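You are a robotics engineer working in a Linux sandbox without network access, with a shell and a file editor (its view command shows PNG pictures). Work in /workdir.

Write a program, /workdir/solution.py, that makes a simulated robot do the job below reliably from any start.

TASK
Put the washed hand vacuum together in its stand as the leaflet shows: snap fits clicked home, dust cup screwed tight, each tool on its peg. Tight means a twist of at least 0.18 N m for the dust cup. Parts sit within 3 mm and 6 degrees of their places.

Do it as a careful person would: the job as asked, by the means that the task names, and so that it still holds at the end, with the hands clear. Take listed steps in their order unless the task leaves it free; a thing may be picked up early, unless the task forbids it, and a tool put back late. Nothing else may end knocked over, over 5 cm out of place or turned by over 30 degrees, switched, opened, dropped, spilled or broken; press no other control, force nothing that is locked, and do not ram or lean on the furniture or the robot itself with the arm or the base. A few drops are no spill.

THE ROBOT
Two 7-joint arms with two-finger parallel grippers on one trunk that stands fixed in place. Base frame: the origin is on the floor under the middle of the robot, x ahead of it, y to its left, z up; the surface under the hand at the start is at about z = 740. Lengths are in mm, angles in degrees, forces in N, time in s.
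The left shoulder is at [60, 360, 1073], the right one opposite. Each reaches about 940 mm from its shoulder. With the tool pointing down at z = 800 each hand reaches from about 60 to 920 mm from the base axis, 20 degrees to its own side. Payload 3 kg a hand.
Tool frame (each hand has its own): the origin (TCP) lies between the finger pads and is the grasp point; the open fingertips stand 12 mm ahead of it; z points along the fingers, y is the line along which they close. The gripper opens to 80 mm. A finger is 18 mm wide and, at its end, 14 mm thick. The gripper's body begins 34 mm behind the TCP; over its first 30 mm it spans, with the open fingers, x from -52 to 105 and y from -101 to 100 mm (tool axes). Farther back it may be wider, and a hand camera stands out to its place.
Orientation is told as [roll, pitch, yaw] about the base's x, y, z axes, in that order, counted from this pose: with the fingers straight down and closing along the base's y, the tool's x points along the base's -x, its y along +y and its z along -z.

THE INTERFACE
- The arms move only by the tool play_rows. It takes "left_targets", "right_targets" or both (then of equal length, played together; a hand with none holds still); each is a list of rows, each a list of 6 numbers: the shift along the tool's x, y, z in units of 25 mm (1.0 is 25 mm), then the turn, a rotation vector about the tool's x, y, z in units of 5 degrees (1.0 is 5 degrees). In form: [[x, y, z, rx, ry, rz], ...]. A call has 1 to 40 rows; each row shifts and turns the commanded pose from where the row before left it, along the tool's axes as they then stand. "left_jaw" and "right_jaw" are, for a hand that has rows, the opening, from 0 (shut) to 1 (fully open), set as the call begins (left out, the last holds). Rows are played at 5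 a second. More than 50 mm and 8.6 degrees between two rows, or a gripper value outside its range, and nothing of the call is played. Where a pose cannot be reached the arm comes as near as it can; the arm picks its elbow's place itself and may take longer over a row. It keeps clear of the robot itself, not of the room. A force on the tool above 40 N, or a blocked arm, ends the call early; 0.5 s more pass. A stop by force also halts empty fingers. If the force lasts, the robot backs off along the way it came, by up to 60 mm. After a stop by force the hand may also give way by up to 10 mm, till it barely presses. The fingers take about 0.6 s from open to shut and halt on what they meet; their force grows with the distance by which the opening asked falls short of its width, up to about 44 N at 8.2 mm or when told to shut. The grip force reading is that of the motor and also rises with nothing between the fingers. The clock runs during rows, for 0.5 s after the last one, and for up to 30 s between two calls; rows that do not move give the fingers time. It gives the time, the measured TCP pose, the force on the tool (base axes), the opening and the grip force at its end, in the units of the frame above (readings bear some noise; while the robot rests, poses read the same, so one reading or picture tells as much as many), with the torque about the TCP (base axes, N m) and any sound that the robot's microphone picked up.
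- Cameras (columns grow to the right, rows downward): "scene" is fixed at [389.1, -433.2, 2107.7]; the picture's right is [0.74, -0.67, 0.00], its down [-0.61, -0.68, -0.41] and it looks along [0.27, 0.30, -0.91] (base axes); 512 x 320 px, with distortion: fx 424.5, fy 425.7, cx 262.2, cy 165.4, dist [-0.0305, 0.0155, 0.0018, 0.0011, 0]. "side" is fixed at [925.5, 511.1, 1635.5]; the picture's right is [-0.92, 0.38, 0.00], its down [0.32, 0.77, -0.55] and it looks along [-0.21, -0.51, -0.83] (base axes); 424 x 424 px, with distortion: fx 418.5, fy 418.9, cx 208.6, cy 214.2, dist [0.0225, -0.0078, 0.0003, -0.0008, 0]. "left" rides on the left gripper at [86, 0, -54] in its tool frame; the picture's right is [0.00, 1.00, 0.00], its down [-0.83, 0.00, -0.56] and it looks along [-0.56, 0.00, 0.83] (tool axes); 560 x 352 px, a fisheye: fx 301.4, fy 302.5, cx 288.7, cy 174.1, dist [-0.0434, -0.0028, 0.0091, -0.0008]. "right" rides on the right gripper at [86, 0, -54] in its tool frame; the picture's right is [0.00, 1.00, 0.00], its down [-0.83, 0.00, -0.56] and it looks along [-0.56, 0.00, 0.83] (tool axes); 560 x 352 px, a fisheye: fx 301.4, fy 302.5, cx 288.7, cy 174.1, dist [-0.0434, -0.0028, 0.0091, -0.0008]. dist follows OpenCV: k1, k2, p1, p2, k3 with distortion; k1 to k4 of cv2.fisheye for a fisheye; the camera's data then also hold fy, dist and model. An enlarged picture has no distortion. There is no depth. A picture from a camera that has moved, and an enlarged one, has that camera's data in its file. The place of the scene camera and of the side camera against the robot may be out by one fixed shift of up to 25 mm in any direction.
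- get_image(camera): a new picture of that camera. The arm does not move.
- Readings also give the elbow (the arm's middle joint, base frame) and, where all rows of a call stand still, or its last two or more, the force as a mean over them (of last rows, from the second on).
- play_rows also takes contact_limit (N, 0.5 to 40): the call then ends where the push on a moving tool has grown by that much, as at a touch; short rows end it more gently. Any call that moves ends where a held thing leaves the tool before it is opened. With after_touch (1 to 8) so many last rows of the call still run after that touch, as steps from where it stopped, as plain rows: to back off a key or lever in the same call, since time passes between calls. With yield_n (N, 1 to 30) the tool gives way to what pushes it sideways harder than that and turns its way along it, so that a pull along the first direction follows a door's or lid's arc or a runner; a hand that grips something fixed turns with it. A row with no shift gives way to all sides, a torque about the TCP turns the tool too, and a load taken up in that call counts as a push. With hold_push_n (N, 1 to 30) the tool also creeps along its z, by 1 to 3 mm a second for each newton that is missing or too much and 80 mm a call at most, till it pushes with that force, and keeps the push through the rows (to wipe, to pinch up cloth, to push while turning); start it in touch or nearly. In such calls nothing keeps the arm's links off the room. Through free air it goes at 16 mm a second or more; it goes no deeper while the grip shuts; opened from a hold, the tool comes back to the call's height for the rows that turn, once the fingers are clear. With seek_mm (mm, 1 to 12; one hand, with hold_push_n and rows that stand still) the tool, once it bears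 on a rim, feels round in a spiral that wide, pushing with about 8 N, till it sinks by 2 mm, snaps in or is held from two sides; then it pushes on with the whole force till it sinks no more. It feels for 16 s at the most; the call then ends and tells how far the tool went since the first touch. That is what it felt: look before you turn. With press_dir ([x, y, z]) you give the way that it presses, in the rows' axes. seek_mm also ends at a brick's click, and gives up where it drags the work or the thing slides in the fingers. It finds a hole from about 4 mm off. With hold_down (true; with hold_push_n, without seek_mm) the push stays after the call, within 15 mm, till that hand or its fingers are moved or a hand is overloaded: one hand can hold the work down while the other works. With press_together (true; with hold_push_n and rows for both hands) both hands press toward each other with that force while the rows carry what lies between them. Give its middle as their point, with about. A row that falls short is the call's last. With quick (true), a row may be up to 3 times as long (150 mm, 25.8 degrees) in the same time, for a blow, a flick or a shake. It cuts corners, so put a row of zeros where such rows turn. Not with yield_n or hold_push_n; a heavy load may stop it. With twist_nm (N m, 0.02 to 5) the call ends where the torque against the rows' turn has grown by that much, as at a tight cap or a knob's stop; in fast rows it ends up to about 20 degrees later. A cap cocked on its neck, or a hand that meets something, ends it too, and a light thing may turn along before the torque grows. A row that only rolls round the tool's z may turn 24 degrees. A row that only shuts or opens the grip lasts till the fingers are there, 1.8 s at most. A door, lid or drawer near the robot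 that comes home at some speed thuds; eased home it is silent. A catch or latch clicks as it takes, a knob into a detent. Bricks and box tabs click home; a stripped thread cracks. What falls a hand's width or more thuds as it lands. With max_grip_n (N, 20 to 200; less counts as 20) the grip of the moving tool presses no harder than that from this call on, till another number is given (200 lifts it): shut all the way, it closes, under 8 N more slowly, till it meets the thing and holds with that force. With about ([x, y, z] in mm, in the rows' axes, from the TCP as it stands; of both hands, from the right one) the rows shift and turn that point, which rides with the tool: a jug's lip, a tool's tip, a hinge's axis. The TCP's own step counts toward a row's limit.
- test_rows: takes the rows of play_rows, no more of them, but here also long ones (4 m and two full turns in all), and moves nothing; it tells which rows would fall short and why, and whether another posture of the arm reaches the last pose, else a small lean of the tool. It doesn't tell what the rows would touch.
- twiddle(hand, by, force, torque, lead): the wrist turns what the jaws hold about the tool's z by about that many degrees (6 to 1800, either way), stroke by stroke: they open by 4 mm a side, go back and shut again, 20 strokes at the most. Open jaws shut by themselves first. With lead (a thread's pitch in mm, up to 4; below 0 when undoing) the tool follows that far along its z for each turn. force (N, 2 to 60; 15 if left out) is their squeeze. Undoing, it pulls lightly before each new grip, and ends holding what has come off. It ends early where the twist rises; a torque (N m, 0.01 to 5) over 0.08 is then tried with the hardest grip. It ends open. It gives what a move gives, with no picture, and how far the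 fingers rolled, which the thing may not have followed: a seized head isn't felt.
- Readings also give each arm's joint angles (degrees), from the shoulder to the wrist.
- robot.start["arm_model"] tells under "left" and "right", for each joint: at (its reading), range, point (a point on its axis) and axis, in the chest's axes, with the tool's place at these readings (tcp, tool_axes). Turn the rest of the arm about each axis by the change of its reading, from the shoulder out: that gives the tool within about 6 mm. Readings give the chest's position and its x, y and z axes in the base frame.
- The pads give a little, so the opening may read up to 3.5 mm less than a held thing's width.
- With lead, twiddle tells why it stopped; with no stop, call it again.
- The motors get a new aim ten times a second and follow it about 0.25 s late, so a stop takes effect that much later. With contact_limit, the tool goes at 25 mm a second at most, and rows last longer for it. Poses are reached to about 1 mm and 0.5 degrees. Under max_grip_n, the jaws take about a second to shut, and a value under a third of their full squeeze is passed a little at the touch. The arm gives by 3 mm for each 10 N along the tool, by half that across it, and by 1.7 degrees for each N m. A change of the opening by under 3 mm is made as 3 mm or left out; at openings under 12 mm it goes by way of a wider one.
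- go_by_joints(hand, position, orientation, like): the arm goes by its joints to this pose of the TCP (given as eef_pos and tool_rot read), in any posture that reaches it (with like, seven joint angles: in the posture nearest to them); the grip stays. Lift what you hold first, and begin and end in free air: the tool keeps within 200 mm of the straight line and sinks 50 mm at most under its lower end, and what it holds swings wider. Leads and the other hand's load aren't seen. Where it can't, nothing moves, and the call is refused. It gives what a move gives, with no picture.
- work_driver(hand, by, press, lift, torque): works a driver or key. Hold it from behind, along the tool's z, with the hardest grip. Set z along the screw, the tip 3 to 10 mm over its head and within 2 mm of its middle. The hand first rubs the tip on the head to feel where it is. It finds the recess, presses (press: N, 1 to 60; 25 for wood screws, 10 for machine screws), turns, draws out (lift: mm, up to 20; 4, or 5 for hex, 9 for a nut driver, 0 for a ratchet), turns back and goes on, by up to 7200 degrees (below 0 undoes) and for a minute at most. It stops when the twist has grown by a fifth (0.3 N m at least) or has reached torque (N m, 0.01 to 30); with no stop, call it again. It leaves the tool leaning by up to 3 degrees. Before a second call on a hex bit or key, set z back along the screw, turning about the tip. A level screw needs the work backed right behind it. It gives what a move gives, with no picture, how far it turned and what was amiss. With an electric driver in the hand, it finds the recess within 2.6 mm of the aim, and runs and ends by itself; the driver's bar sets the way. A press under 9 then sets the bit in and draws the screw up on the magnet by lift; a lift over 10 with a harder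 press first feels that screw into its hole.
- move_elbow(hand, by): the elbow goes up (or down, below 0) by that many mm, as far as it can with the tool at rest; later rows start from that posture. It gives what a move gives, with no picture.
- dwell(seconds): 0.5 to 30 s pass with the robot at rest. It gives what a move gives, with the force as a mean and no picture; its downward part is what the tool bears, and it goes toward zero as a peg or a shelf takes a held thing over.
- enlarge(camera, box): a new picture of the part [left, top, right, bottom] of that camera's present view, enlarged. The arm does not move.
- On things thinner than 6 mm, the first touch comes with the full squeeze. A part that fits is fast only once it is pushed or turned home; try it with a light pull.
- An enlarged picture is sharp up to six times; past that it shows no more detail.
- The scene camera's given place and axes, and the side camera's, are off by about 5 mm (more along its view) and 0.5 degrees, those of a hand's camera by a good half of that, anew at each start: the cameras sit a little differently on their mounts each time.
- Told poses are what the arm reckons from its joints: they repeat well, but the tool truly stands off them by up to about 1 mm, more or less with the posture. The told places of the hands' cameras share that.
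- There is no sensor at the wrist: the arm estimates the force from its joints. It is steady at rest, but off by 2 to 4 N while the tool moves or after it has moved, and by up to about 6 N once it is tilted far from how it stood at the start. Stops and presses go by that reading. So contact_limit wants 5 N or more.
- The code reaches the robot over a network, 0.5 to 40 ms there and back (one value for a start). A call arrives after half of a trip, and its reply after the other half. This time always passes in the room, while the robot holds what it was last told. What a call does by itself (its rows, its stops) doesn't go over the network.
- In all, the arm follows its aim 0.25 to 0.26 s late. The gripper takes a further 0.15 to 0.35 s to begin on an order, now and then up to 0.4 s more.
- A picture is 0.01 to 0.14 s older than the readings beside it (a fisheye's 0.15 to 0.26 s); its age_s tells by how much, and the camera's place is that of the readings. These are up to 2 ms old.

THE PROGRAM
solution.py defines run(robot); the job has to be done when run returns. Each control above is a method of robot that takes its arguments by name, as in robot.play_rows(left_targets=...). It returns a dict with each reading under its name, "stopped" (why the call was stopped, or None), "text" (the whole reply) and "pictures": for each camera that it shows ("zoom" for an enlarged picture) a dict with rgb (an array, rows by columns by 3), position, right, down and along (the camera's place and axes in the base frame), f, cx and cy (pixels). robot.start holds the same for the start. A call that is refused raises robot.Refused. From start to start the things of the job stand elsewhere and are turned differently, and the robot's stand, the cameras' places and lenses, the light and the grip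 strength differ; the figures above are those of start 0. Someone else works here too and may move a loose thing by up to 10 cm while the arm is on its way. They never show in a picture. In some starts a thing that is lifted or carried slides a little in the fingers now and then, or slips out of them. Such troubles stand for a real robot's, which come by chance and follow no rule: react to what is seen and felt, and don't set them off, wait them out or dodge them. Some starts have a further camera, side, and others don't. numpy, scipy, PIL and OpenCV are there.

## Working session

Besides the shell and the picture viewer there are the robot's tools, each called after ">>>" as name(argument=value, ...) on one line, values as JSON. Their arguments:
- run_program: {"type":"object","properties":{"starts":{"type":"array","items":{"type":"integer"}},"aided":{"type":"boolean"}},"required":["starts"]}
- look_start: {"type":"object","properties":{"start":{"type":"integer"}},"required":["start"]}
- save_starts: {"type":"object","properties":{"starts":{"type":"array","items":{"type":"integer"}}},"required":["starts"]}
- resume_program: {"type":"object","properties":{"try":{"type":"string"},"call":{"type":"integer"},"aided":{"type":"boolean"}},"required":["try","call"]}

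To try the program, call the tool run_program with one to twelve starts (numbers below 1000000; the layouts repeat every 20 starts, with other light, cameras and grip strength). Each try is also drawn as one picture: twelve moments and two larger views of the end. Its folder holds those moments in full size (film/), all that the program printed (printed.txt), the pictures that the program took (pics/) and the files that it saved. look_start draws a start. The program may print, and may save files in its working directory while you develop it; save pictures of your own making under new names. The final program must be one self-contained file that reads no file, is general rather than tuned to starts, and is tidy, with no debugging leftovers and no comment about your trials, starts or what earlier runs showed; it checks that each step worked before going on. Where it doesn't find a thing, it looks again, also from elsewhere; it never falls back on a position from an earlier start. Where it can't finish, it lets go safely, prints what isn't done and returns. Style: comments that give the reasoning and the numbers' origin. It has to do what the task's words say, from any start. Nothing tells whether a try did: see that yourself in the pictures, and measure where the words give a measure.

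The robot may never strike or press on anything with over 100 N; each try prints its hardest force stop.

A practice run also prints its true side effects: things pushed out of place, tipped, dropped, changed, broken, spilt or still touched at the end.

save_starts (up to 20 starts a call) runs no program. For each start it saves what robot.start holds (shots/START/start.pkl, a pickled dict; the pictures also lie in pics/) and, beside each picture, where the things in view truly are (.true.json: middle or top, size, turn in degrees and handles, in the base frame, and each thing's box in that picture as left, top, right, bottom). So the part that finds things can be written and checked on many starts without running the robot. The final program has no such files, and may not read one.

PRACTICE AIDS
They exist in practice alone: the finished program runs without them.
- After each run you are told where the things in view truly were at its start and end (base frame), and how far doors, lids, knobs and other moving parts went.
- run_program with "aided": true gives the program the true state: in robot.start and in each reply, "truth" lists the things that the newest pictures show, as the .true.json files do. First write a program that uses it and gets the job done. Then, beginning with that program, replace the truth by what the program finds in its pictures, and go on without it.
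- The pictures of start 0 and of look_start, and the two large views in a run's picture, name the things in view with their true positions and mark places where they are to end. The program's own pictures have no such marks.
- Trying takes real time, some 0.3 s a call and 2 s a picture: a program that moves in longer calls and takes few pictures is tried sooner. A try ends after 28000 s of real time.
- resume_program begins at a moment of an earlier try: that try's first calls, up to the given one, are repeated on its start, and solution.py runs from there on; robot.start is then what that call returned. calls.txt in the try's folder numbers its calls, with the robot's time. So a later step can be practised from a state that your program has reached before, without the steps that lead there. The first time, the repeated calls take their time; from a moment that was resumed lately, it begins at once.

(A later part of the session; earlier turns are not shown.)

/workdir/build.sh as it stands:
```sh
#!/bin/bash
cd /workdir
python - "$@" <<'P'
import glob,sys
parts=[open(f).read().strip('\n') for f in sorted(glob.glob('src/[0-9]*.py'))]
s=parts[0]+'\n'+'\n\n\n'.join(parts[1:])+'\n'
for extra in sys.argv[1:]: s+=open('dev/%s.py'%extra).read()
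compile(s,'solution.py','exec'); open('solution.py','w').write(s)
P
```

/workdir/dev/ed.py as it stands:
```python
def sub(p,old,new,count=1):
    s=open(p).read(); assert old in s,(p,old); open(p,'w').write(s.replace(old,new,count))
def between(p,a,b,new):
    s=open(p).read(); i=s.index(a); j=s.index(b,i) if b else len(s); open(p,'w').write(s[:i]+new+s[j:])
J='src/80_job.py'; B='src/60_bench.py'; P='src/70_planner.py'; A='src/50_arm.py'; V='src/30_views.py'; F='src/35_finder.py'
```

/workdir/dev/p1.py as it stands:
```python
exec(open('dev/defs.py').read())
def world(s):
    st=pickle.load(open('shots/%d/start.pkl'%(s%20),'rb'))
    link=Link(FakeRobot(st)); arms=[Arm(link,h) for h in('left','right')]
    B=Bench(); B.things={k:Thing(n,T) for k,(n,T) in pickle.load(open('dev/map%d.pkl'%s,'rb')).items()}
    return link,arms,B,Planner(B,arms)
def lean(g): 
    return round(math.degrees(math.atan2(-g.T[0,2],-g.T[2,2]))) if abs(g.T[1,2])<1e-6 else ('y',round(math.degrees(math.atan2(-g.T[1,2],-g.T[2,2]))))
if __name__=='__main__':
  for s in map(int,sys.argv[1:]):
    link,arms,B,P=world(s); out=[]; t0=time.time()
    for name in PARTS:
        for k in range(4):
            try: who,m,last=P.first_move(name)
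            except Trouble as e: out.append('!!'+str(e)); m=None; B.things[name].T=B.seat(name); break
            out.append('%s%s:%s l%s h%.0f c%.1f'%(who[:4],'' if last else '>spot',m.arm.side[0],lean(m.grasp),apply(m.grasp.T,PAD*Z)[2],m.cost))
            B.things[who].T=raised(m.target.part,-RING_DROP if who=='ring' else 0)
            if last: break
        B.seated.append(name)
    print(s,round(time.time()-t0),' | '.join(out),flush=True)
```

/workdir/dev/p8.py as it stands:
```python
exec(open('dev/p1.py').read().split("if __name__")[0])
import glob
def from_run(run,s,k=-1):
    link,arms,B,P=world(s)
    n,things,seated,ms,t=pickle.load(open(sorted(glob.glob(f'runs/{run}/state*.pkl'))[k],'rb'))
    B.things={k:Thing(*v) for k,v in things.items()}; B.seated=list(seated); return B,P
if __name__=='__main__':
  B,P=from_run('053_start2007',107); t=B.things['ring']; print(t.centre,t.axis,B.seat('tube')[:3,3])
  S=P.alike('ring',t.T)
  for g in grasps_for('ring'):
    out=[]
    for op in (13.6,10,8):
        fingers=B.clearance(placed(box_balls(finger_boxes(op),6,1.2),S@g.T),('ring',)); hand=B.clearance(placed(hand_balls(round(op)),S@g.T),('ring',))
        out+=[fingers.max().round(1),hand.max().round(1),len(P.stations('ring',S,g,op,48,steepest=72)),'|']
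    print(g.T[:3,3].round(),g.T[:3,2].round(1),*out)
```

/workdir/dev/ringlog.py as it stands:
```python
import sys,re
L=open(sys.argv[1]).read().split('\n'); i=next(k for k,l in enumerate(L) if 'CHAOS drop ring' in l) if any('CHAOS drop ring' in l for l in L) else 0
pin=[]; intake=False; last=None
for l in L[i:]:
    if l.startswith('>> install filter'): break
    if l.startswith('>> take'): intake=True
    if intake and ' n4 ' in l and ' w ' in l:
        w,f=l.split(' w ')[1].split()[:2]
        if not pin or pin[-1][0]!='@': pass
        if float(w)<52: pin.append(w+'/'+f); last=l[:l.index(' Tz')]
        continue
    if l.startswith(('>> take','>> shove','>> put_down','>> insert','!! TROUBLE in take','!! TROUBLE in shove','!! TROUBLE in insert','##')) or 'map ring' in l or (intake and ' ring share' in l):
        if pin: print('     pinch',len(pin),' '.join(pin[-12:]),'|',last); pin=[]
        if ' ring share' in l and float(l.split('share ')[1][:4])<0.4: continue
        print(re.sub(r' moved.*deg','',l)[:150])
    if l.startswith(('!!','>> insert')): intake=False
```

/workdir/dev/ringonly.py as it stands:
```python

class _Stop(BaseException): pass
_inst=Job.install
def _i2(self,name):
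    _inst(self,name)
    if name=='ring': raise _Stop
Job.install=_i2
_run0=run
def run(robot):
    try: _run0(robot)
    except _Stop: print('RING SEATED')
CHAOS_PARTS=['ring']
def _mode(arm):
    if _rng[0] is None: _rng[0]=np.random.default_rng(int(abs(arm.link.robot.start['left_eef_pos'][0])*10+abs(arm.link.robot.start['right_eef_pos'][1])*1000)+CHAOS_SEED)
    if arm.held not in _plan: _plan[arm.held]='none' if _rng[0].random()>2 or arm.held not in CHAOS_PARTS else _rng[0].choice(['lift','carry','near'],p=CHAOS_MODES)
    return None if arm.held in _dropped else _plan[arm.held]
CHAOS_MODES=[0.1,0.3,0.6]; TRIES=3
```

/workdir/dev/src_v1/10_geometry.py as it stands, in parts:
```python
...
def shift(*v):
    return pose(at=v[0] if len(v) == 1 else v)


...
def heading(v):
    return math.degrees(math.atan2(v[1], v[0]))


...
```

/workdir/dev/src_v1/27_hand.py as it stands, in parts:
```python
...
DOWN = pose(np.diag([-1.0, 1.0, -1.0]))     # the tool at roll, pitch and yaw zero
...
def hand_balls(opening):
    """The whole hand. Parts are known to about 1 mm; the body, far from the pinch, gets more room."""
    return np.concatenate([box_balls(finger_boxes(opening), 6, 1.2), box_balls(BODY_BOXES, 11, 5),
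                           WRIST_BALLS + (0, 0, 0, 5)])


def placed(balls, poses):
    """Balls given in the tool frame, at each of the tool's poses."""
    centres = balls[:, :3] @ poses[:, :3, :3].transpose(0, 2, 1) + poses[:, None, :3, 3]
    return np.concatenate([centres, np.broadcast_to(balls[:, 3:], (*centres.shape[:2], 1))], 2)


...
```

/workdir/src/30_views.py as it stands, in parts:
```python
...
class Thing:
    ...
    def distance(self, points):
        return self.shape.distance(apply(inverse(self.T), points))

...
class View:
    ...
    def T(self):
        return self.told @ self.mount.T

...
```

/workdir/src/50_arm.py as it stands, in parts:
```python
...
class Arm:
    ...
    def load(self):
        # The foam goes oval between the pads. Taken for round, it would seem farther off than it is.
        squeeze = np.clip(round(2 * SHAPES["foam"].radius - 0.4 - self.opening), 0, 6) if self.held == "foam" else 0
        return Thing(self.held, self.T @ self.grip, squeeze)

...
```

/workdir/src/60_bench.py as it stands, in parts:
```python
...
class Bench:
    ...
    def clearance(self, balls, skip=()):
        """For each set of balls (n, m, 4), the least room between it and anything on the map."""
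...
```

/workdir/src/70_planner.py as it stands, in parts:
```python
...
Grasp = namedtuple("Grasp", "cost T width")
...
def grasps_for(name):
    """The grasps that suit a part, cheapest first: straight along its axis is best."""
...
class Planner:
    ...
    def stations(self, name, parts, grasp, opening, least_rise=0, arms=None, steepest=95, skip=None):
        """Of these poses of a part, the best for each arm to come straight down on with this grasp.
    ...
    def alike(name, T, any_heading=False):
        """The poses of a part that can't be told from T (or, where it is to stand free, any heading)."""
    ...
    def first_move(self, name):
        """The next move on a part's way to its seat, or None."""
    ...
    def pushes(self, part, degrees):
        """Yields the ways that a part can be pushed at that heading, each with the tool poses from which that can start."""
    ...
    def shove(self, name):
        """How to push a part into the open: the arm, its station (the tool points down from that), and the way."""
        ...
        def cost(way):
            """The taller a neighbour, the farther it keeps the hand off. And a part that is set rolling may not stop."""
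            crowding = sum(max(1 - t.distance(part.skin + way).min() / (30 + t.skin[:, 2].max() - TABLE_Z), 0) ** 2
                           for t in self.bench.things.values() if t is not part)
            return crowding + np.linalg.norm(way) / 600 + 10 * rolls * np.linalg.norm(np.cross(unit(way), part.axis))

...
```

```bash
cd /workdir; export OMP_NUM_THREADS=1 OPENBLAS_NUM_THREADS=1; grep -A16 ">> shove" runs/050_start2003/log.txt | grep "shove\| play " | cut -c1-130 | head -40; grep "map leaflet\|map batt" runs/050_start2003/log.txt;  python - <<'E'
import json
for t in json.load(open('shots/3/pics/000_scene.true.json')):
    if 'leaf' in str(t.get('name')): print(t)
E
```

```text
>> shove battery cpu 151
201 play l n4 [788.8, 87.0, 1030.0] [0.0, 0.0, 20.0] F [-0.8, -1.3, -0.5] Tz 0.15 w 0.0 20.6 
205 play l n3 [888.0, 81.6, 910.6] [26.8, 14.5, -140.2] F [-4.1, -0.1, 0.1] Tz 0.48 w 0.0 20.8 
206 play l n29 [888.3, 83.2, 780.7] [26.8, 14.5, -140.2] F [-3.4, 1.1, 0.1] Tz 0.34 w 0.0 20.6 
207 play l n4 [887.7, 82.6, 779.9] [26.3, 14.4, -140.3] F [-2.7, 0.1, 0.5] Tz 0.31 w 0.0 20.5 
208 play l n11 [900.1, 110.1, 780.0] [26.3, 14.4, -140.3] F [-4.2, 2.3, 1.0] Tz 0.19 w 0.0 20.8 
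209 play l n4 [898.0, 106.4, 779.9] [26.3, 14.4, -140.3] F [-3.9, 1.5, -0.9] Tz 0.26 w 0.0 20.7 
210 play l n10 [898.0, 105.3, 910.2] [26.3, 14.4, -140.3] F [-2.0, 0.9, -0.1] Tz 0.03 w 0.0 20.5 
211 play l n4 [898.0, 105.2, 910.1] [26.3, 14.4, -140.3] F [-1.9, 0.9, -0.2] Tz 0.02 w 79.5 0.0 
214 play l n3 [700.0, 450.0, 1020.5] [0.0, 0.0, -90.1] F [0.6, -0.2, -0.3] Tz 0.06 w 79.5 0.0 
>> shove battery cpu 198
275 play l n4 [795.1, 106.4, 1030.2] [0.0, 0.1, 20.0] F [0.2, -1.9, -1.5] Tz 0.16 w 0.0 21.2 
278 play l n3 [893.7, 95.6, 906.8] [-0.3, -30.0, -21.7] F [-3.4, 2.4, 1.0] Tz 0.12 w 0.0 21.0 
279 play l n29 [893.6, 96.0, 776.8] [-0.3, -30.0, -21.7] F [-2.6, 0.8, 0.5] Tz 0.28 w 0.0 21.2 
280 play l n11 [904.8, 124.2, 776.9] [-0.3, -30.0, -21.7] F [-4.2, 1.3, 0.4] Tz 0.36 w 0.0 20.7 
281 play l n4 [903.4, 120.9, 776.9] [-0.3, -30.0, -21.7] F [-2.2, 1.6, -0.2] Tz 0.24 w 0.0 21.0 
282 play l n10 [903.3, 120.5, 906.9] [-0.3, -30.0, -21.7] F [-4.0, 0.6, 0.3] Tz 0.08 w 0.0 20.8 
283 play l n4 [903.0, 120.3, 906.7] [0.2, -30.1, -21.9] F [-3.0, 0.4, 0.7] Tz 0.19 w 79.9 0.0 
286 play l n3 [700.2, 450.4, 1020.0] [-0.2, 0.1, -90.1] F [-1.0, -1.0, -0.9] Tz 0.15 w 79.9 0.1 
289 play l n3 [720.2, 180.0, 1019.6] [-0.2, 0.1, -90.0] F [0.1, -2.5, -0.4] Tz 0.04 w 79.9 0.0 
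>> shove battery cpu 247
347 play l n4 [799.9, 122.4, 1030.0] [0.1, 0.1, 19.9] F [-0.2, -1.0, 0.3] Tz 0.06 w 0.0 21.1 
351 play l n3 [898.7, 111.6, 905.7] [0.1, 44.8, 158.5] F [-3.7, 2.1, 2.5] Tz 0.15 w 0.0 21.3 
352 play l n29 [898.6, 112.1, 777.1] [0.1, 44.8, 158.5] F [-3.0, 3.8, 1.8] Tz 0.09 w 0.0 21.7 
353 play l n4 [898.4, 111.8, 774.9] [0.3, 45.2, 158.6] F [-4.1, 2.9, 0.3] Tz 0.14 w 0.0 21.4 
354 play l n30 [937.3, 210.1, 775.6] [0.3, 45.2, 158.6] F [-5.1, 1.3, -0.6] Tz 0.28 w 0.0 20.9 
355 play l n4 [935.8, 206.4, 775.4] [0.3, 45.2, 158.6] F [-4.1, 2.4, -1.1] Tz 0.2 w 0.0 20.6 
356 play l n10 [935.0, 205.9, 905.4] [0.3, 45.2, 158.6] F [-5.1, 2.9, 1.1] Tz 0.13 w 0.0 20.8 
357 play l n4 [935.0, 206.1, 905.2] [-0.3, 45.3, 158.2] F [-5.7, 1.9, 0.4] Tz 0.2 w 79.5 0.0 
360 play l n3 [700.3, 450.5, 1018.9] [-0.1, -0.1, -90.2] F [-0.3, -1.3, -0.5] Tz 0.16 w 79.5 0.0 
>> shove battery cpu 411
!! TROUBLE in shove no hand can get at the battery
421 play r n4 [419.7, -419.7, 1060.1] [0.2, 0.0, 0.1] F [0.2, -0.5, -0.9] Tz -0.04 w 79.9 0.1 
422 play l n4 [831.4, 249.4, 1030.0] [0.1, 0.0, -0.1] F [0.3, -2.7, 1.0] Tz 0.18 w 79.5 0.1 
427 play l n3 [420.0, 420.0, 1059.6] [0.2, 0.1, 0.1] F [0.1, -1.5, 0.8] Tz 0.17 w 79.5 0.0 
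428 play l n4 [420.0, 420.0, 1059.6] [0.2, 0.1, 0.1] F [0.3, -1.4, 0.8] Tz 0.18 w 79.5 0.0 
431 play l n3 [700.2, 450.2, 1019.6] [0.0, 0.0, -90.0] F [1.2, 0.1, -0.1] Tz 0.04 w 79.5 0.1 
>> shove battery cpu 597
!! TROUBLE in shove no hand can get at the battery
486 play r n4 [419.9, -419.8, 1060.0] [0.0, 0.0, 0.2] F [-0.8, 0.3, 0.5] Tz 0.05 w 79.9 0.1 
   map leaflet [1018.2, -41.1, 869.3] 60
   map battery [838.9, 331.3, 779.2] 0 [-0.1, 0.3, -0.8]
   map leaflet [1015.5, -17.6, 869.3] 60
   map battery [917.5, 134.1, 764.8] 90 [0.5, 0.1, 0.8]
   map leaflet [1026.0, -37.0, 869.3] 60
   map battery [924.2, 153.4, 764.6] 90 [1.2, -0.6, -0.4]
   map leaflet [1026.2, -37.2, 869.3] 60
   map battery [929.4, 168.6, 764.6] 90 [0.4, -0.4, 0.6]
   map leaflet [1029.2, -37.7, 869.3] 60
   map battery [969.2, 250.0, 764.7] 90 [2.2, -0.0, 0.7]
   map leaflet [1028.7, -36.8, 869.3] 60
   map battery [968.4, 249.1, 764.7] 90 [1.4, -0.9, 0.7]
   map leaflet [1028.5, -37.0, 869.3] 60
   map battery [968.5, 249.2, 764.7] 90 [1.5, -0.8, 0.7]Traceback (most recent call last):
  File "<stdin>", line 3, in <module>
AttributeError: 'str' object has no attribute 'get'
```

```bash
cd /workdir; for d in runs/0[0-9][0-9]_*; do if [ -f $d/log.txt ] && ! grep -q CHAOS $d/solution.py; then grep -B1 -m3 "!! TROUBLE in \(take\|insert\|put_down\).*\(slipped\|isn't in the fingers\)" $d/log.txt | grep -v "^--" | cut -c1-75 | paste - - | sed "s|^|${d:5} |"; fi; done | tail -50; grep -l slipped runs/045*/printed.txt
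```

```text
031_start2 280 play l n9 [563.6, 348.8, 916.3] [0.0, -0.2, -0.1] F [1.9, 1.6, -0.8] Tz	!! TROUBLE in take the strainer slipped out of the fingers
034_start11 414 play r n9 [538.0, -325.8, 926.8] [0.0, -0.1, -78.3] F [-1.5, 1.3, -0.7]	!! TROUBLE in take the mattress slipped out of the fingers
034_start12 286 go_b r n0 [755.0, -129.8, 956.1] [0.0, 0.5, 19.6] F [2.6, 1.3, 0.3] Tz 	!! TROUBLE in insert the cup slipped out of the fingers
034_start12 563 play r n9 [585.3, -282.7, 951.5] [0.1, 0.0, 60.2] F [0.9, 0.6, 0.2] Tz 	!! TROUBLE in take the crevice slipped out of the fingers
034_start13 361 play r n9 [830.3, -264.9, 869.4] [-13.5, -0.8, 105.5] F [-1.3, -0.7, 0.	!! TROUBLE in take the cup slipped out of the fingers
034_start8 286 play r n9 [788.6, -396.9, 906.8] [4.7, 10.9, -161.4] F [0.4, -1.2, -0.7	!! TROUBLE in take the cup slipped out of the fingers
038_start58 104 play l n9 [797.6, 293.8, 885.5] [0.1, -0.2, 0.1] F [0.8, -1.4, -2.7] Tz	!! TROUBLE in take the battery slipped out of the fingers
038_start58 528 play r n9 [672.1, -418.7, 871.7] [-0.2, 0.1, 0.1] F [1.7, 0.3, -0.5] Tz	!! TROUBLE in take the brush slipped out of the fingers
040_start222 181 play l n9 [622.2, 419.3, 853.3] [1.2, 50.3, 14.2] F [1.7, 2.1, 0.8] Tz 	!! TROUBLE in take the motor slipped out of the fingers
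040_start59 194 play l n9 [729.3, 387.1, 907.1] [13.0, 39.5, 116.5] F [-0.9, -1.5, -0.3	!! TROUBLE in take the motor slipped out of the fingers
041_start20 135 play r n9 [679.7, -206.5, 887.0] [-8.5, -1.8, 1.8] F [-0.6, 1.2, 0.1] T	!! TROUBLE in take the tube slipped out of the fingers
runs/045_start1000/printed.txt
runs/045_start1008/printed.txt
```

```bash
cd /workdir; export OMP_NUM_THREADS=1 OPENBLAS_NUM_THREADS=1; ls runs/050_start2003/state*; cat > dev/p9.py <<'E'
exec(open('dev/p8.py').read().split("\nif __name__")[0])
for k in (1,-1):
    B,P=from_run('050_start2003',103,k); t=B.things['battery']; print(t.centre,t.axis,B.things['leaflet'].distance(t.skin).min(), B.things['leaflet'].T[:3,3])
    for d in range(0,360,30):
        ps=list(P.pushes(t,heading(t.axis)+d))
        if ps: print(round(heading(t.axis)+d)%360,[(round(np.linalg.norm(w)),len(T)) for w,T in ps][:8], len(P.stations('battery',ps[0][1]@DOWN,Grasp(0,DOWN,0),0,skip=())))
    S=P.alike('battery',t.T); n=0;m=0
    for g in grasps_for('battery'):
        tools=S@g.T; ok=(tools[:,2,2]<-0.3); 
        if ok.any():
            c=B.clearance(placed(hand_balls(round(g.width+10)),tools[ok]),('battery',))>0; n+=c.any(); m+=bool(c.any() and P.stations('battery',S,g,g.width+10,48,steepest=72))
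    print('grasps free',n,'stations',m)
E
python dev/p9.py
```

```text
runs/050_start2003/state0100.pkl
runs/050_start2003/state0195.pkl
runs/050_start2003/state0271.pkl
runs/050_start2003/state0343.pkl
runs/050_start2003/state0417.pkl
runs/050_start2003/state0476.pkl
runs/050_start2003/state0541.pkl
[917.54988924 134.06148056 764.76151298] [0.40789797 0.91300838 0.00591127] 15.788121426262432 [942.94350712  -8.66464944 739.99828577]
66 [(15, 83), (30, 70), (45, 63), (60, 51), (75, 42), (90, 39), (105, 39), (120, 35)] 1
96 [(15, 39), (30, 38), (45, 37), (60, 37), (75, 34), (90, 32), (105, 32), (120, 32)] 0
126 [(15, 12), (30, 10), (45, 10)] 0
156 [(15, 7), (30, 7), (45, 6)] 0
216 [(15, 12), (30, 12), (45, 12), (60, 10)] 0
246 [(15, 91), (30, 81), (45, 66), (60, 63), (75, 56), (90, 50), (105, 49), (120, 48)] 1
276 [(15, 114), (30, 94), (45, 79), (60, 65), (75, 57), (90, 47), (105, 36)] 1
306 [(15, 171), (30, 122)] 1
336 [(15, 165)] 1
6 [(15, 167)] 1
36 [(15, 156), (30, 111)] 1
grasps free 36 stations 0
[968.5156882  249.24665609 764.70180403] [ 0.39555927  0.91841866 -0.00632698] 35.39946314139843 [955.44996821 -40.61766257 740.00514867]
67 [(15, 67), (30, 63), (45, 57), (60, 55), (75, 51), (90, 50), (105, 50), (120, 50)] 1
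97 [(15, 11), (30, 11), (45, 11), (60, 11), (75, 11), (90, 11), (105, 11), (120, 11)] 0
127 [(15, 30), (30, 28), (45, 28), (60, 28), (75, 28), (90, 28)] 0
157 [(15, 56), (30, 54), (45, 52), (60, 51)] 0
187 [(15, 114), (30, 102), (45, 93), (60, 86)] 0
217 [(15, 186), (30, 161), (45, 136), (60, 119), (75, 111), (90, 102)] 0
247 [(15, 264), (30, 227), (45, 163), (60, 136), (75, 113), (90, 88), (105, 73), (120, 63)] 0
277 [(15, 273), (30, 226), (45, 172)] 0
307 [(15, 288), (30, 237), (45, 186), (60, 149), (75, 99), (90, 61), (105, 36), (120, 15)] 1
337 [(15, 222), (30, 172), (45, 139), (60, 111), (75, 85), (90, 60), (105, 42), (120, 31)] 1
7 [(15, 194), (30, 164), (45, 144), (60, 119), (75, 102), (90, 86), (105, 74), (120, 62)] 1
37 [(15, 126), (30, 108), (45, 97), (60, 83), (75, 80), (90, 69), (105, 67), (120, 67)] 1
grasps free 44 stations 0
```

```bash
cd /workdir; export OMP_NUM_THREADS=1 OPENBLAS_NUM_THREADS=1; cat > /tmp/e.py <<'E'
exec(open('dev/ed.py').read())
sub(P,'''            return crowding + np.linalg.norm(way) / 600 +''','''            stretch = max(np.linalg.norm((part.centre + way)[:2]) - 850, 0) / 50        # the hands reach to 920 mm
            return crowding + stretch + np.linalg.norm(way) / 600 +''')
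E
python /tmp/e.py; ./build.sh; cat > /tmp/t.py <<'E'
exec(open('dev/p8.py').read().split("\nif __name")[0])
B,P=from_run('050_start2003',103,1); a,s,w=P.shove('battery'); print(w); t=B.things['battery']; t.T=shift(w*0.85)@t.T; m=P.first_move('battery'); print(m and m.cost)
E
python /tmp/t.py; sed -i 's/^CHAOS_MODES=.*/CHAOS_MODES=[0.4,0.4,0.2]; TRIES=3; CHAOS_SEED=5/' dev/ringonly.py; ./build.sh debug chaos ringonly
```

```text
[-36.71145828 -82.17219013   0.        ]
None
```

>>> run_program(starts=[2001,2002,2004,2005,2008,2009,2011,2012], aided=true)

```text
start 2001: the program ran to its end; ended at 590 s after 362 calls; force stops 0; side effects: none; picture: runs/054_start2001/film.png
truly, at the start (base frame, mm): battery pack middle [729.0, 269.0, 780.0], turned 9.0 degrees; sealing ring middle [633.0, 156.0, 760.0], turned -94.0 degrees; foam sleeve middle [550.0, 277.0, 764.0], turned 79.0 degrees; mesh strainer middle [528.0, 221.0, 768.0], turned 22.0 degrees; extension tube middle [645.0, -529.0, 796.0], turned 168.0 degrees; crevice nozzle middle [562.0, -393.0, 788.0], turned -64.0 degrees; dusting brush middle [624.0, -472.0, 772.0], turned -64.0 degrees; mattress nozzle middle [649.0, -379.0, 775.0], turned 37.0 degrees; motor unit middle [640.0, 255.0, 787.0], turned -94.0 degrees; pleated filter middle [749.0, 193.0, 758.0], turned -119.0 degrees; dust cup middle [716.0, -371.0, 770.0], turned -38.0 degrees; nose cone middle [752.0, -510.0, 765.0], turned 92.0 degrees; vacuum parts tray middle [637.0, 205.0, 751.0], turned -94.0 degrees; vacuum stand middle [678.0, -130.0, 763.0], turned -90.0 degrees; nozzle tray middle [666.0, -441.0, 745.0], turned -84.0 degrees
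truly, at the end (base frame, mm): battery pack middle [678.0, -35.0, 794.0], turned -6.0 degrees; sealing ring middle [678.0, -35.0, 876.0], turned -132.0 degrees; foam sleeve middle [550.0, 281.0, 764.0], turned 79.0 degrees; mesh strainer middle [528.0, 223.0, 768.0], turned 21.0 degrees; extension tube middle [645.0, -529.0, 796.0], turned 168.0 degrees; crevice nozzle middle [562.0, -393.0, 788.0], turned -64.0 degrees; dusting brush middle [624.0, -472.0, 772.0], turned -64.0 degrees; mattress nozzle middle [649.0, -379.0, 775.0], turned 37.0 degrees; motor unit middle [678.0, -35.0, 859.0], turned -108.0 degrees; pleated filter middle [747.0, 196.0, 759.0], turned 179.0 degrees; dust cup middle [716.0, -371.0, 770.0], turned -38.0 degrees; nose cone middle [752.0, -510.0, 765.0], turned 92.0 degrees; vacuum stand middle [678.0, -130.0, 763.0], turned -90.0 degrees; vacuum leaflet middle [941.0, -151.0, 873.0], turned -94.0 degrees; vacuum parts tray middle [636.0, 209.0, 751.0], turned -94.0 degrees; nozzle tray middle [666.0, -441.0, 745.0], turned -84.0 degrees
the motor isn't where it was
the ring slipped out of the fingers
RING SEATED

start 2002: the program ran to its end; ended at 748 s after 440 calls; force stops 0; side effects: none; picture: runs/054_start2002/film.png
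truly, at the start (base frame, mm): battery pack middle [729.0, 393.0, 780.0], turned -137.0 degrees; sealing ring middle [633.0, 319.0, 760.0], turned -85.0 degrees; foam sleeve middle [540.0, 411.0, 764.0], turned -85.0 degrees; mesh strainer middle [565.0, 348.0, 768.0], turned -67.0 degrees; extension tube middle [683.0, -294.0, 796.0], turned -95.0 degrees; crevice nozzle middle [755.0, -212.0, 788.0], turned -156.0 degrees; dusting brush middle [552.0, -317.0, 772.0], turned -24.0 degrees; mattress nozzle middle [627.0, -218.0, 775.0], turned -136.0 degrees; motor unit middle [605.0, 435.0, 770.0], turned -4.0 degrees; pleated filter middle [578.0, 281.0, 758.0], turned 174.0 degrees; dust cup middle [723.0, -152.0, 770.0], turned -63.0 degrees; nose cone middle [550.0, -198.0, 765.0], turned 102.0 degrees; nozzle tray middle [653.0, -230.0, 745.0], turned -90.0 degrees; vacuum stand middle [678.0, 70.0, 763.0], turned -90.0 degrees; vacuum parts tray middle [629.0, 369.0, 751.0], turned -85.0 degrees; vacuum leaflet middle [944.0, 105.0, 873.0], turned -77.0 degrees
truly, at the end (base frame, mm): battery pack middle [678.0, 165.0, 794.0], turned -152.0 degrees; sealing ring middle [633.0, 313.0, 759.0], turned -53.0 degrees; foam sleeve middle [542.0, 409.0, 764.0], turned -85.0 degrees; mesh strainer middle [552.0, -60.0, 762.0], turned -112.0 degrees; extension tube middle [683.0, -294.0, 796.0], turned -95.0 degrees; crevice nozzle middle [755.0, -212.0, 788.0], turned -156.0 degrees; dusting brush middle [552.0, -317.0, 772.0], turned -24.0 degrees; mattress nozzle middle [627.0, -218.0, 775.0], turned -136.0 degrees; motor unit middle [678.0, 165.0, 859.0], turned -178.0 degrees; pleated filter middle [553.0, 71.0, 753.0], turned -135.0 degrees; dust cup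 middle [723.0, -152.0, 770.0], turned -63.0 degrees; nose cone middle [550.0, -198.0, 765.0], turned 102.0 degrees; vacuum parts tray middle [631.0, 367.0, 751.0], turned -85.0 degrees; nozzle tray middle [653.0, -230.0, 745.0], turned -90.0 degrees
the motor isn't where it was
the ring slipped out of the fingers
the left arm was stopped in row 7 (left hand): the force on the tool changed by as much as was asked; the commanded pose now lies on the row's line, as far along as the tool got
the ring isn't where it was
Not done: the ring isn't in its place; the filter isn't in its place; the foam isn't in its place; the strainer isn't in its place; the cup isn't in its place; the cone isn't in its place; the mattress isn't in its place; the brush isn't in its place; the crevice isn't in its place; the tube isn't in its place; the cup isn't screwed tight

start 2004: the program ran to its end; ended at 638 s after 409 calls; force stops 0; side effects: none; picture: runs/054_start2004/film.png
truly, at the start (base frame, mm): battery pack middle [832.0, 272.0, 780.0], turned -114.0 degrees; sealing ring middle [728.0, 236.0, 760.0], turned -100.0 degrees; foam sleeve middle [680.0, 367.0, 764.0], turned 97.0 degrees; mesh strainer middle [671.0, 274.0, 768.0], turned -75.0 degrees; extension tube middle [631.0, -256.0, 796.0], turned 122.0 degrees; crevice nozzle middle [685.0, -295.0, 788.0], turned -176.0 degrees; dusting brush middle [755.0, -278.0, 772.0], turned -86.0 degrees; mattress nozzle middle [764.0, -332.0, 775.0], turned 78.0 degrees; motor unit middle [746.0, 334.0, 787.0], turned -100.0 degrees; pleated filter middle [815.0, 348.0, 758.0], turned -9.0 degrees; dust cup middle [815.0, -283.0, 771.0], turned -132.0 degrees; nose cone middle [833.0, -396.0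, 765.0], turned -89.0 degrees; vacuum parts tray middle [737.0, 285.0, 751.0], turned -100.0 degrees; nozzle tray middle [748.0, -347.0, 745.0], turned -89.0 degrees; vacuum stand middle [778.0, -30.0, 763.0], turned -90.0 degrees
truly, at the end (base frame, mm): battery pack middle [778.0, 66.0, 794.0], turned -143.0 degrees; sealing ring middle [727.0, 234.0, 759.0], turned -49.0 degrees; foam sleeve middle [680.0, 368.0, 764.0], turned 97.0 degrees; mesh strainer middle [672.0, 275.0, 768.0], turned -75.0 degrees; extension tube middle [631.0, -256.0, 796.0], turned 122.0 degrees; crevice nozzle middle [685.0, -295.0, 788.0], turned -176.0 degrees; dusting brush middle [755.0, -278.0, 772.0], turned -86.0 degrees; mattress nozzle middle [764.0, -332.0, 775.0], turned 78.0 degrees; motor unit middle [778.0, 66.0, 859.0], turned -130.0 degrees; pleated filter middle [815.0, 347.0, 759.0], turned -100.0 degrees; dust cup middle [815.0, -283.0, 771.0], turned -132.0 degrees; nose cone middle [833.0, -396.0, 765.0], turned -89.0 degrees
the motor isn't where it was
the ring slipped out of the fingers
the ring isn't where it was
the ring isn't where it was
Not done: the ring isn't in its place; the filter isn't in its place; the foam isn't in its place; the strainer isn't in its place; the cup isn't in its place; the cone isn't in its place; the mattress isn't in its place; the brush isn't in its place; the crevice isn't in its place; the tube isn't in its place; the cup isn't screwed tight

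start 2005: the program ran to its end; ended at 494 s after 318 calls; force stops 0; side effects: none; picture: runs/054_start2005/film.png
truly, at the start (base frame, mm): battery pack middle [812.0, 320.0, 780.0], turned -122.0 degrees; sealing ring middle [718.0, 221.0, 760.0], turned -89.0 degrees; foam sleeve middle [653.0, 335.0, 764.0], turned -4.0 degrees; mesh strainer middle [609.0, 207.0, 768.0], turned -56.0 degrees; extension tube middle [694.0, -436.0, 796.0], turned 168.0 degrees; crevice nozzle middle [601.0, -368.0, 788.0], turned -43.0 degrees; dusting brush middle [619.0, -429.0, 772.0], turned -176.0 degrees; mattress nozzle middle [720.0, -378.0, 775.0], turned 64.0 degrees; motor unit middle [716.0, 321.0, 787.0], turned -89.0 degrees; pleated filter middle [830.0, 199.0, 758.0], turned 62.0 degrees; dust cup middle [801.0, -328.0, 782.0], turned -89.0 degrees; nose cone middle [821.0, -442.0, 765.0], turned 17.0 degrees; vacuum stand middle [728.0, -80.0, 763.0], turned -90.0 degrees; vacuum parts tray middle [717.0, 271.0, 751.0], turned -89.0 degrees; nozzle tray middle [717.0, -380.0, 745.0], turned -89.0 degrees; vacuum leaflet middle [987.0, -84.0, 873.0], turned -85.0 degrees
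truly, at the end (base frame, mm): battery pack middle [729.0, 15.0, 794.0], turned -137.0 degrees; sealing ring middle [729.0, 15.0, 876.0], turned -155.0 degrees; foam sleeve middle [653.0, 335.0, 764.0], turned -4.0 degrees; mesh strainer middle [609.0, 207.0, 768.0], turned -56.0 degrees; extension tube middle [694.0, -436.0, 796.0], turned 168.0 degrees; crevice nozzle middle [601.0, -368.0, 788.0], turned -43.0 degrees; dusting brush middle [619.0, -429.0, 772.0], turned -176.0 degrees; mattress nozzle middle [720.0, -378.0, 775.0], turned 64.0 degrees; motor unit middle [729.0, 15.0, 859.0], turned -118.0 degrees; pleated filter middle [832.0, 198.0, 758.0], turned -28.0 degrees; dust cup middle [801.0, -328.0, 782.0], turned -89.0 degrees; nose cone middle [821.0, -442.0, 765.0], turned 17.0 degrees; vacuum stand middle [728.0, -80.0, 763.0], turned -90.0 degrees; vacuum leaflet middle [987.0, -84.0, 873.0], turned -85.0 degrees; vacuum parts tray middle [717.0, 271.0, 751.0], turned -89.0 degrees; nozzle tray middle [717.0, -380.0, 745.0], turned -89.0 degrees
the motor slipped out of the fingers
the ring slipped out of the fingers
RING SEATED

start 2008: the program ran to its end; ended at 472 s after 295 calls; force stops 0; side effects: none; picture: runs/054_start2008/film.png
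truly, at the start (base frame, mm): battery pack middle [776.0, 239.0, 780.0], turned -89.0 degrees; sealing ring middle [693.0, 138.0, 760.0], turned -89.0 degrees; foam sleeve middle [589.0, 236.0, 764.0], turned -143.0 degrees; mesh strainer middle [582.0, 176.0, 768.0], turned -178.0 degrees; extension tube middle [702.0, -438.0, 796.0], turned 24.0 degrees; crevice nozzle middle [716.0, -361.0, 788.0], turned 172.0 degrees; dusting brush middle [591.0, -499.0, 772.0], turned 14.0 degrees; mattress nozzle middle [730.0, -516.0, 775.0], turned -179.0 degrees; motor unit middle [691.0, 238.0, 787.0], turned -89.0 degrees; pleated filter middle [777.0, 118.0, 758.0], turned 47.0 degrees; dust cup middle [773.0, -402.0, 770.0], turned 18.0 degrees; nose cone middle [792.0, -480.0, 765.0], turned -91.0 degrees; vacuum stand middle [728.0, -130.0, 763.0], turned -90.0 degrees; vacuum parts tray middle [692.0, 188.0, 751.0], turned -89.0 degrees; nozzle tray middle [708.0, -430.0, 745.0], turned -91.0 degrees; vacuum leaflet middle [986.0, -98.0, 873.0], turned -94.0 degrees
truly, at the end (base frame, mm): battery pack middle [729.0, -35.0, 794.0], turned -90.0 degrees; sealing ring middle [729.0, -35.0, 876.0], turned -54.0 degrees; foam sleeve middle [589.0, 236.0, 764.0], turned -143.0 degrees; mesh strainer middle [582.0, 176.0, 768.0], turned -178.0 degrees; extension tube middle [702.0, -438.0, 796.0], turned 24.0 degrees; crevice nozzle middle [716.0, -361.0, 788.0], turned 172.0 degrees; dusting brush middle [591.0, -499.0, 772.0], turned 14.0 degrees; mattress nozzle middle [730.0, -516.0, 775.0], turned -179.0 degrees; motor unit middle [729.0, -35.0, 859.0], turned -109.0 degrees; pleated filter middle [775.0, 120.0, 759.0], turned 136.0 degrees; dust cup middle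 [773.0, -402.0, 770.0], turned 18.0 degrees; nose cone middle [792.0, -480.0, 765.0], turned -91.0 degrees; vacuum stand middle [728.0, -130.0, 763.0], turned -90.0 degrees; vacuum leaflet middle [986.0, -98.0, 873.0], turned -94.0 degrees; vacuum parts tray middle [692.0, 188.0, 751.0], turned -89.0 degrees; nozzle tray middle [708.0, -430.0, 745.0], turned -91.0 degrees
the ring slipped out of the fingers
RING SEATED

start 2009: the program ran to its end; ended at 478 s after 288 calls; force stops 0; side effects: none; picture: runs/054_start2009/film.png
truly, at the start (base frame, mm): battery pack middle [753.0, 224.0, 780.0], turned -95.0 degrees; sealing ring middle [660.0, 132.0, 760.0], turned -95.0 degrees; foam sleeve middle [580.0, 255.0, 764.0], turned 1.0 degrees; mesh strainer middle [741.0, 94.0, 768.0], turned -128.0 degrees; extension tube middle [630.0, -443.0, 796.0], turned -173.0 degrees; crevice nozzle middle [605.0, -345.0, 788.0], turned -176.0 degrees; dusting brush middle [576.0, -460.0, 772.0], turned 41.0 degrees; mattress nozzle middle [679.0, -407.0, 775.0], turned -30.0 degrees; motor unit middle [669.0, 232.0, 787.0], turned -95.0 degrees; pleated filter middle [740.0, 171.0, 758.0], turned -101.0 degrees; dust cup middle [746.0, -368.0, 782.0], turned -87.0 degrees; nose cone middle [767.0, -435.0, 765.0], turned -81.0 degrees; vacuum parts tray middle [664.0, 182.0, 751.0], turned -95.0 degrees; vacuum stand middle [678.0, -130.0, 763.0], turned -90.0 degrees; nozzle tray middle [664.0, -423.0, 745.0], turned -87.0 degrees
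truly, at the end (base frame, mm): 
the ring slipped out of the fingers
RING SEATED

start 2011: the program ran to its end; ended at 897 s after 505 calls; force stops 0; side effects: none; picture: runs/054_start2011/film.png
truly, at the start (base frame, mm): battery pack middle [737.0, 226.0, 780.0], turned -88.0 degrees; sealing ring middle [655.0, 123.0, 760.0], turned -88.0 degrees; foam sleeve middle [568.0, 90.0, 764.0], turned 4.0 degrees; mesh strainer middle [564.0, 149.0, 768.0], turned -139.0 degrees; extension tube middle [652.0, -415.0, 796.0], turned 122.0 degrees; crevice nozzle middle [596.0, -355.0, 788.0], turned -122.0 degrees; dusting brush middle [573.0, -426.0, 772.0], turned 75.0 degrees; mattress nozzle middle [538.0, -327.0, 775.0], turned -168.0 degrees; motor unit middle [652.0, 223.0, 787.0], turned -88.0 degrees; pleated filter middle [719.0, 161.0, 758.0], turned 51.0 degrees; dust cup middle [751.0, -385.0, 770.0], turned 72.0 degrees; nose cone middle [736.0, -463.0, 765.0], turned -92.0 degrees; vacuum parts tray middle [653.0, 173.0, 751.0], turned -88.0 degrees; vacuum stand middle [678.0, -130.0, 763.0], turned -90.0 degrees; nozzle tray middle [653.0, -410.0, 745.0], turned -92.0 degrees
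truly, at the end (base frame, mm): battery pack middle [678.0, -34.0, 794.0], turned -103.0 degrees; sealing ring middle [678.0, -34.0, 876.0], turned -131.0 degrees; foam sleeve middle [684.0, -352.0, 764.0], turned -12.0 degrees; mesh strainer middle [554.0, -202.0, 762.0], turned -169.0 degrees; extension tube middle [652.0, -415.0, 796.0], turned 122.0 degrees; crevice nozzle middle [596.0, -355.0, 788.0], turned -122.0 degrees; dusting brush middle [573.0, -426.0, 772.0], turned 75.0 degrees; mattress nozzle middle [538.0, -327.0, 775.0], turned -168.0 degrees; motor unit middle [678.0, -34.0, 859.0], turned -103.0 degrees; pleated filter middle [735.0, 234.0, 766.0], turned 77.0 degrees; dust cup middle [734.0, -378.0, 770.0], turned 160.0 degrees; nose cone middle [736.0, -463.0, 765.0], turned -92.0 degrees; vacuum stand middle [678.0, -130.0, 763.0], turned -90.0 degrees; vacuum parts tray middle [654.0, 173.0, 751.0], turned -88.0 degrees; vacuum leaflet middle [953.0, -215.0, 873.0], turned -91.0 degrees; nozzle tray middle [653.0, -410.0, 745.0], turned -92.0 degrees
the ring slipped out of the fingers
RING SEATED

start 2012: the program ran to its end; ended at 487 s after 295 calls; force stops 0; side effects: none; picture: runs/054_start2012/film.png
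truly, at the start (base frame, mm): battery pack middle [745.0, 299.0, 780.0], turned -87.0 degrees; sealing ring middle [653.0, 270.0, 760.0], turned -90.0 degrees; foam sleeve middle [543.0, 378.0, 764.0], turned -30.0 degrees; mesh strainer middle [579.0, 315.0, 768.0], turned -141.0 degrees; extension tube middle [697.0, -277.0, 796.0], turned -121.0 degrees; crevice nozzle middle [586.0, -283.0, 788.0], turned -120.0 degrees; dusting brush middle [502.0, -99.0, 766.0], turned 111.0 degrees; mattress nozzle middle [593.0, -352.0, 775.0], turned 175.0 degrees; motor unit middle [723.0, 371.0, 771.0], turned -108.0 degrees; pleated filter middle [706.0, 261.0, 759.0], turned -35.0 degrees; dust cup middle [748.0, -221.0, 782.0], turned -90.0 degrees; nose cone middle [763.0, -308.0, 765.0], turned 8.0 degrees; vacuum stand middle [678.0, 20.0, 763.0], turned -90.0 degrees; vacuum parts tray middle [653.0, 320.0, 751.0], turned -90.0 degrees; nozzle tray middle [662.0, -270.0, 745.0], turned -90.0 degrees
truly, at the end (base frame, mm): battery pack middle [678.0, 115.0, 794.0], turned -88.0 degrees; sealing ring middle [678.0, 115.0, 876.0], turned 180.0 degrees; foam sleeve middle [543.0, 379.0, 764.0], turned -30.0 degrees; mesh strainer middle [579.0, 316.0, 768.0], turned -141.0 degrees; extension tube middle [697.0, -277.0, 796.0], turned -121.0 degrees; crevice nozzle middle [586.0, -283.0, 788.0], turned -120.0 degrees; dusting brush middle [502.0, -99.0, 766.0], turned 111.0 degrees; mattress nozzle middle [593.0, -352.0, 775.0], turned 175.0 degrees; motor unit middle [678.0, 115.0, 859.0], turned 70.0 degrees; pleated filter middle [707.0, 262.0, 759.0], turned -35.0 degrees; dust cup middle [748.0, -221.0, 782.0], turned -90.0 degrees; nose cone middle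 [763.0, -308.0, 765.0], turned 8.0 degrees; vacuum stand middle [678.0, 20.0, 763.0], turned -90.0 degrees; vacuum parts tray middle [653.0, 321.0, 751.0], turned -90.0 degrees; vacuum leaflet middle [946.0, 20.0, 873.0], turned -89.0 degrees; nozzle tray middle [662.0, -270.0, 745.0], turned -90.0 degrees
the ring slipped out of the fingers
RING SEATED
```

```bash
cd /workdir; for s in 2002 2004 2011; do echo == $s; python dev/ringlog.py runs/054_start$s/log.txt | grep -v "pinch 1 " | sed 's/ err \[.*//; s/ grasp / /; s/ cpu.*//' | cut -c1-125 | head -34; done
```

```text
== 2002
## CHAOS drop ring [700.7, 186.1, 960.0]
   map ring [693.9, 234.0, 741.8] 1 [0.9, -1.0, -0.2]
>> take ring cost 5.1 rise 130 130 [0.0, -22.8, 15.0, 0.0, 0.0, -1.0]
   fit 41 ring share 0.88 at [691.5, 234.4, 742.0] tilt 1.2 | truth [693.0, 235.0, 742.0] 0
   fit 42 ring share 0.87 at [691.5, 234.1, 742.1] tilt 0.9 | truth [693.0, 235.0, 742.0] 0
   fit 43 ring share 0.87 at [691.4, 234.4, 742.0] tilt 0.9 | truth [693.0, 235.0, 742.0] 0
     pinch 2 14.1/0.1 3.8/25.1 | 307 play l n4 [713.5, 240.7, 752.2] [0.6, -0.9, 106.7] F [-1.9, -0.5, 3.5]
   fit 44 ring share 0.47 at [691.5, 235.0, 870.5] tilt 1.4 | truth [692.0, 236.0, 875.0] 1
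   fit 46 ring share 0.68 at [690.4, 237.1, 870.5] tilt 5.2 | truth [692.0, 236.0, 875.0] 1
   fit 48 ring share 0.41 at [687.0, 245.7, 863.7] tilt 25.5 | truth [692.0, 236.0, 875.0] 1
>> put_down left
   fit 50 ring share 0.85 at [630.6, 318.4, 893.9] tilt 6.3 | truth [629.0, 318.0, 894.0] 6
>> take ring cost 1.0 rise 130 72 [0.0, 0.0, 5.5, 0.0, 0.0, -1.0]
   fit 51 ring share 0.87 at [632.6, 318.4, 760.5] tilt 14.4 | truth [633.0, 319.0, 760.0] 16
   fit 52 ring share 0.90 at [632.7, 317.9, 760.3] tilt 15.7 | truth [633.0, 319.0, 760.0] 16
   fit 53 ring share 0.83 at [632.8, 318.2, 760.2] tilt 15.7 | truth [633.0, 319.0, 760.0] 16
!! TROUBLE in take the left arm was stopped in row 7 (left hand): the force on the tool changed by as much as was asked; the 
   map ring [633.6, 316.5, 757.9] 9 [0.6, 3.5, -1.1]
>> take filter cost 5.7 rise 130 130 [6.0, 0.0, 24.0, -1.0, 0.0, -0.0]
     pinch 2 35.8/0.1 23.7/25.2 | 396 play l n4 [575.1, 277.4, 764.6] [-0.2, -0.2, -11.1] F [-2.2, -0.1, 1.0]
>> put_down left
>> take strainer cost 0.0 rise 130 130 [0.0, 0.0, 40.0, 0.0, 0.0, -1.0]
     pinch 2 48.6/0.0 38.7/24.8 | 414 play l n4 [566.0, 346.9, 786.5] [0.1, 0.2, -0.1] F [-2.3, 0.5, 0.3]
>> put_down left
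     pinch 2 46.7/0.0 46.7/0.0 | 427 play l n4 [551.3, -60.2, 909.4] [0.3, 0.6, -45.0] F [-2.4, 1.3, -1.3]
>> take ring cost 2.4 rise 130 72 [1.04, 0.0, 5.41, -0.17, 0.0, -0.98]
   fit 65 ring share 0.56 at [635.3, 315.3, 756.9] tilt 14.7 | truth [633.0, 313.0, 759.0] 26
   fit 66 ring share 0.47 at [635.2, 315.8, 757.2] tilt 19.0 | truth [633.0, 313.0, 759.0] 26
!! TROUBLE in take the ring isn't where it was
== 2004
## CHAOS drop ring [764.0, 165.9, 920.5]
!! TROUBLE in insert the ring slipped out of the fingers
   map ring [768.5, 171.4, 752.6] 2 [0.5, 1.4, 0.6]
>> take ring cost 4.2 rise 130 130 [0.0, -22.8, 15.0, 0.0, 0.0, -1.0]
   fit 42 ring share 0.86 at [768.9, 171.0, 752.4] tilt 0.2 | truth [768.0, 170.0, 752.0] 0
   fit 43 ring share 0.88 at [768.5, 171.0, 752.3] tilt 0.6 | truth [768.0, 170.0, 752.0] 0
   fit 44 ring share 0.85 at [768.9, 170.8, 751.9] tilt 0.9 | truth [768.0, 170.0, 752.0] 0
     pinch 2 13.3/0.1 3.8/18.4 | 321 play l n4 [748.1, 162.4, 762.3] [0.3, -0.7, -68.6] F [1.2, -1.9, 3.4]
   fit 45 ring share 0.88 at [768.3, 171.7, 883.8] tilt 0.8 | truth [768.0, 171.0, 884.0] 0
>> put_down left
   fit 46 ring share 0.84 at [728.7, 237.1, 890.8] tilt 0.1 | truth [728.0, 236.0, 891.0] 1
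     pinch 2 11.0/0.1 11.0/0.0 | 332 play l n4 [723.7, 214.6, 905.0] [-0.4, -0.5, -15.1] F [-1.3, -0.1, 0.2]
>> take ring cost 1.5 rise 130 72 [-1.04, 0.0, 5.41, 0.17, 0.0, -0.98]
   fit 47 ring share 0.51 at [729.1, 238.0, 760.7] tilt 4.9 | truth [727.0, 234.0, 759.0] 26
!! TROUBLE in take the ring isn't where it was
   map ring [726.8, 234.6, 759.8] 11 [-0.2, 0.6, 0.8]
>> take ring cost 1.6 rise 130 72 [-1.04, 0.0, 5.41, 0.17, 0.0, -0.98]
   fit 49 ring share 0.51 at [727.8, 236.7, 758.4] tilt 26.6 | truth [727.0, 234.0, 759.0] 26
!! TROUBLE in take the ring isn't where it was
== 2011
## CHAOS drop ring [654.6, 123.4, 867.4]
!! TROUBLE in take the ring slipped out of the fingers
   map ring [652.0, 122.6, 756.9] 8 [-2.0, -0.4, -3.1]
>> take filter cost 4.9 rise 130 130 [5.64, 0.0, 33.05, -0.94, 0.0, -0.34]
     pinch 2 35.2/0.0 23.6/30.5 | 257 play l n4 [725.9, 172.9, 766.0] [-1.8, -19.8, -129.0] F [0.6, -0.1, 1.1]
>> put_down left
>> take strainer cost 0.1 rise 130 130 [0.0, 0.0, 40.0, 0.0, 0.0, -1.0]
     pinch 2 48.8/0.0 38.8/30.1 | 285 play r n4 [563.4, 149.0, 787.2] [0.1, -0.1, 45.0] F [-0.1, 1.1, 1.8]
>> put_down right
>> take foam cost 0.0 rise 130 130 [0.0, 0.0, 36.0, 0.0, 0.0, -1.0]
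     pinch 2 42.8/0.1 31.2/2.0 | 306 play r n4 [568.1, 90.1, 782.3] [0.1, 0.1, 44.9] F [-0.1, 1.2, 0.7]
>> put_down right
>> shove ring
     pinch 3 0.0/0.1 0.0/0.0 0.0/0.1 | 329 play l n4 [615.9, 117.3, 769.1] [-8.0, 12.9, -23.0] F [0.9, -0.3, 0.5]
   fit 59 ring share 0.60 at [654.3, 119.5, 756.5] tilt 8.2 | truth [655.0, 123.0, 760.0] 0
   map ring [654.3, 119.5, 756.5] 8 [-0.7, -3.5, -3.5]
>> shove ring
     pinch 2 0.0/0.0 0.0/0.0 | 404 play l n4 [642.1, 85.5, 769.7] [-14.9, 0.1, -19.7] F [-0.1, -0.3, -0.1]
   fit 60 ring share 0.52 at [653.2, 124.0, 755.1] tilt 20.5 | truth [656.0, 125.0, 760.0] 0
   fit 61 ring share 0.46 at [655.1, 125.0, 758.7] tilt 160.1 | truth [656.0, 125.0, 760.0] 0
   fit 62 ring share 0.68 at [654.8, 127.2, 756.8] tilt 172.3 | truth [656.0, 125.0, 760.0] 0
   fit 63 ring share 0.84 at [657.2, 127.7, 758.2] tilt 179.2 | truth [656.0, 125.0, 760.0] 0
   map ring [657.2, 127.7, 758.2] 179 [1.2, 2.7, -1.8]
>> take ring cost 2.5 rise 130 72 [0.0, 0.0, 5.5, 0.0, 0.0, -1.0]
   fit 64 ring share 0.87 at [657.2, 124.7, 760.5] tilt 1.4 | truth [656.0, 125.0, 760.0] 0
   fit 65 ring share 0.84 at [657.4, 124.4, 761.3] tilt 0.5 | truth [656.0, 125.0, 760.0] 0
   fit 66 ring share 0.83 at [656.8, 124.5, 761.8] tilt 0.2 | truth [656.0, 125.0, 760.0] 0
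     pinch 3 49.0/0.0 49.0/0.0 48.2/0.5 | 490 play l n4 [657.0, 124.6, 764.6] [0.0, 0.2, 9.8] F [0.9, -1.3, -0.3]
   fit 67 ring share 0.87 at [656.7, 124.5, 892.1] tilt 0.2 | truth [656.0, 125.0, 890.0] 0
>> insert left
```

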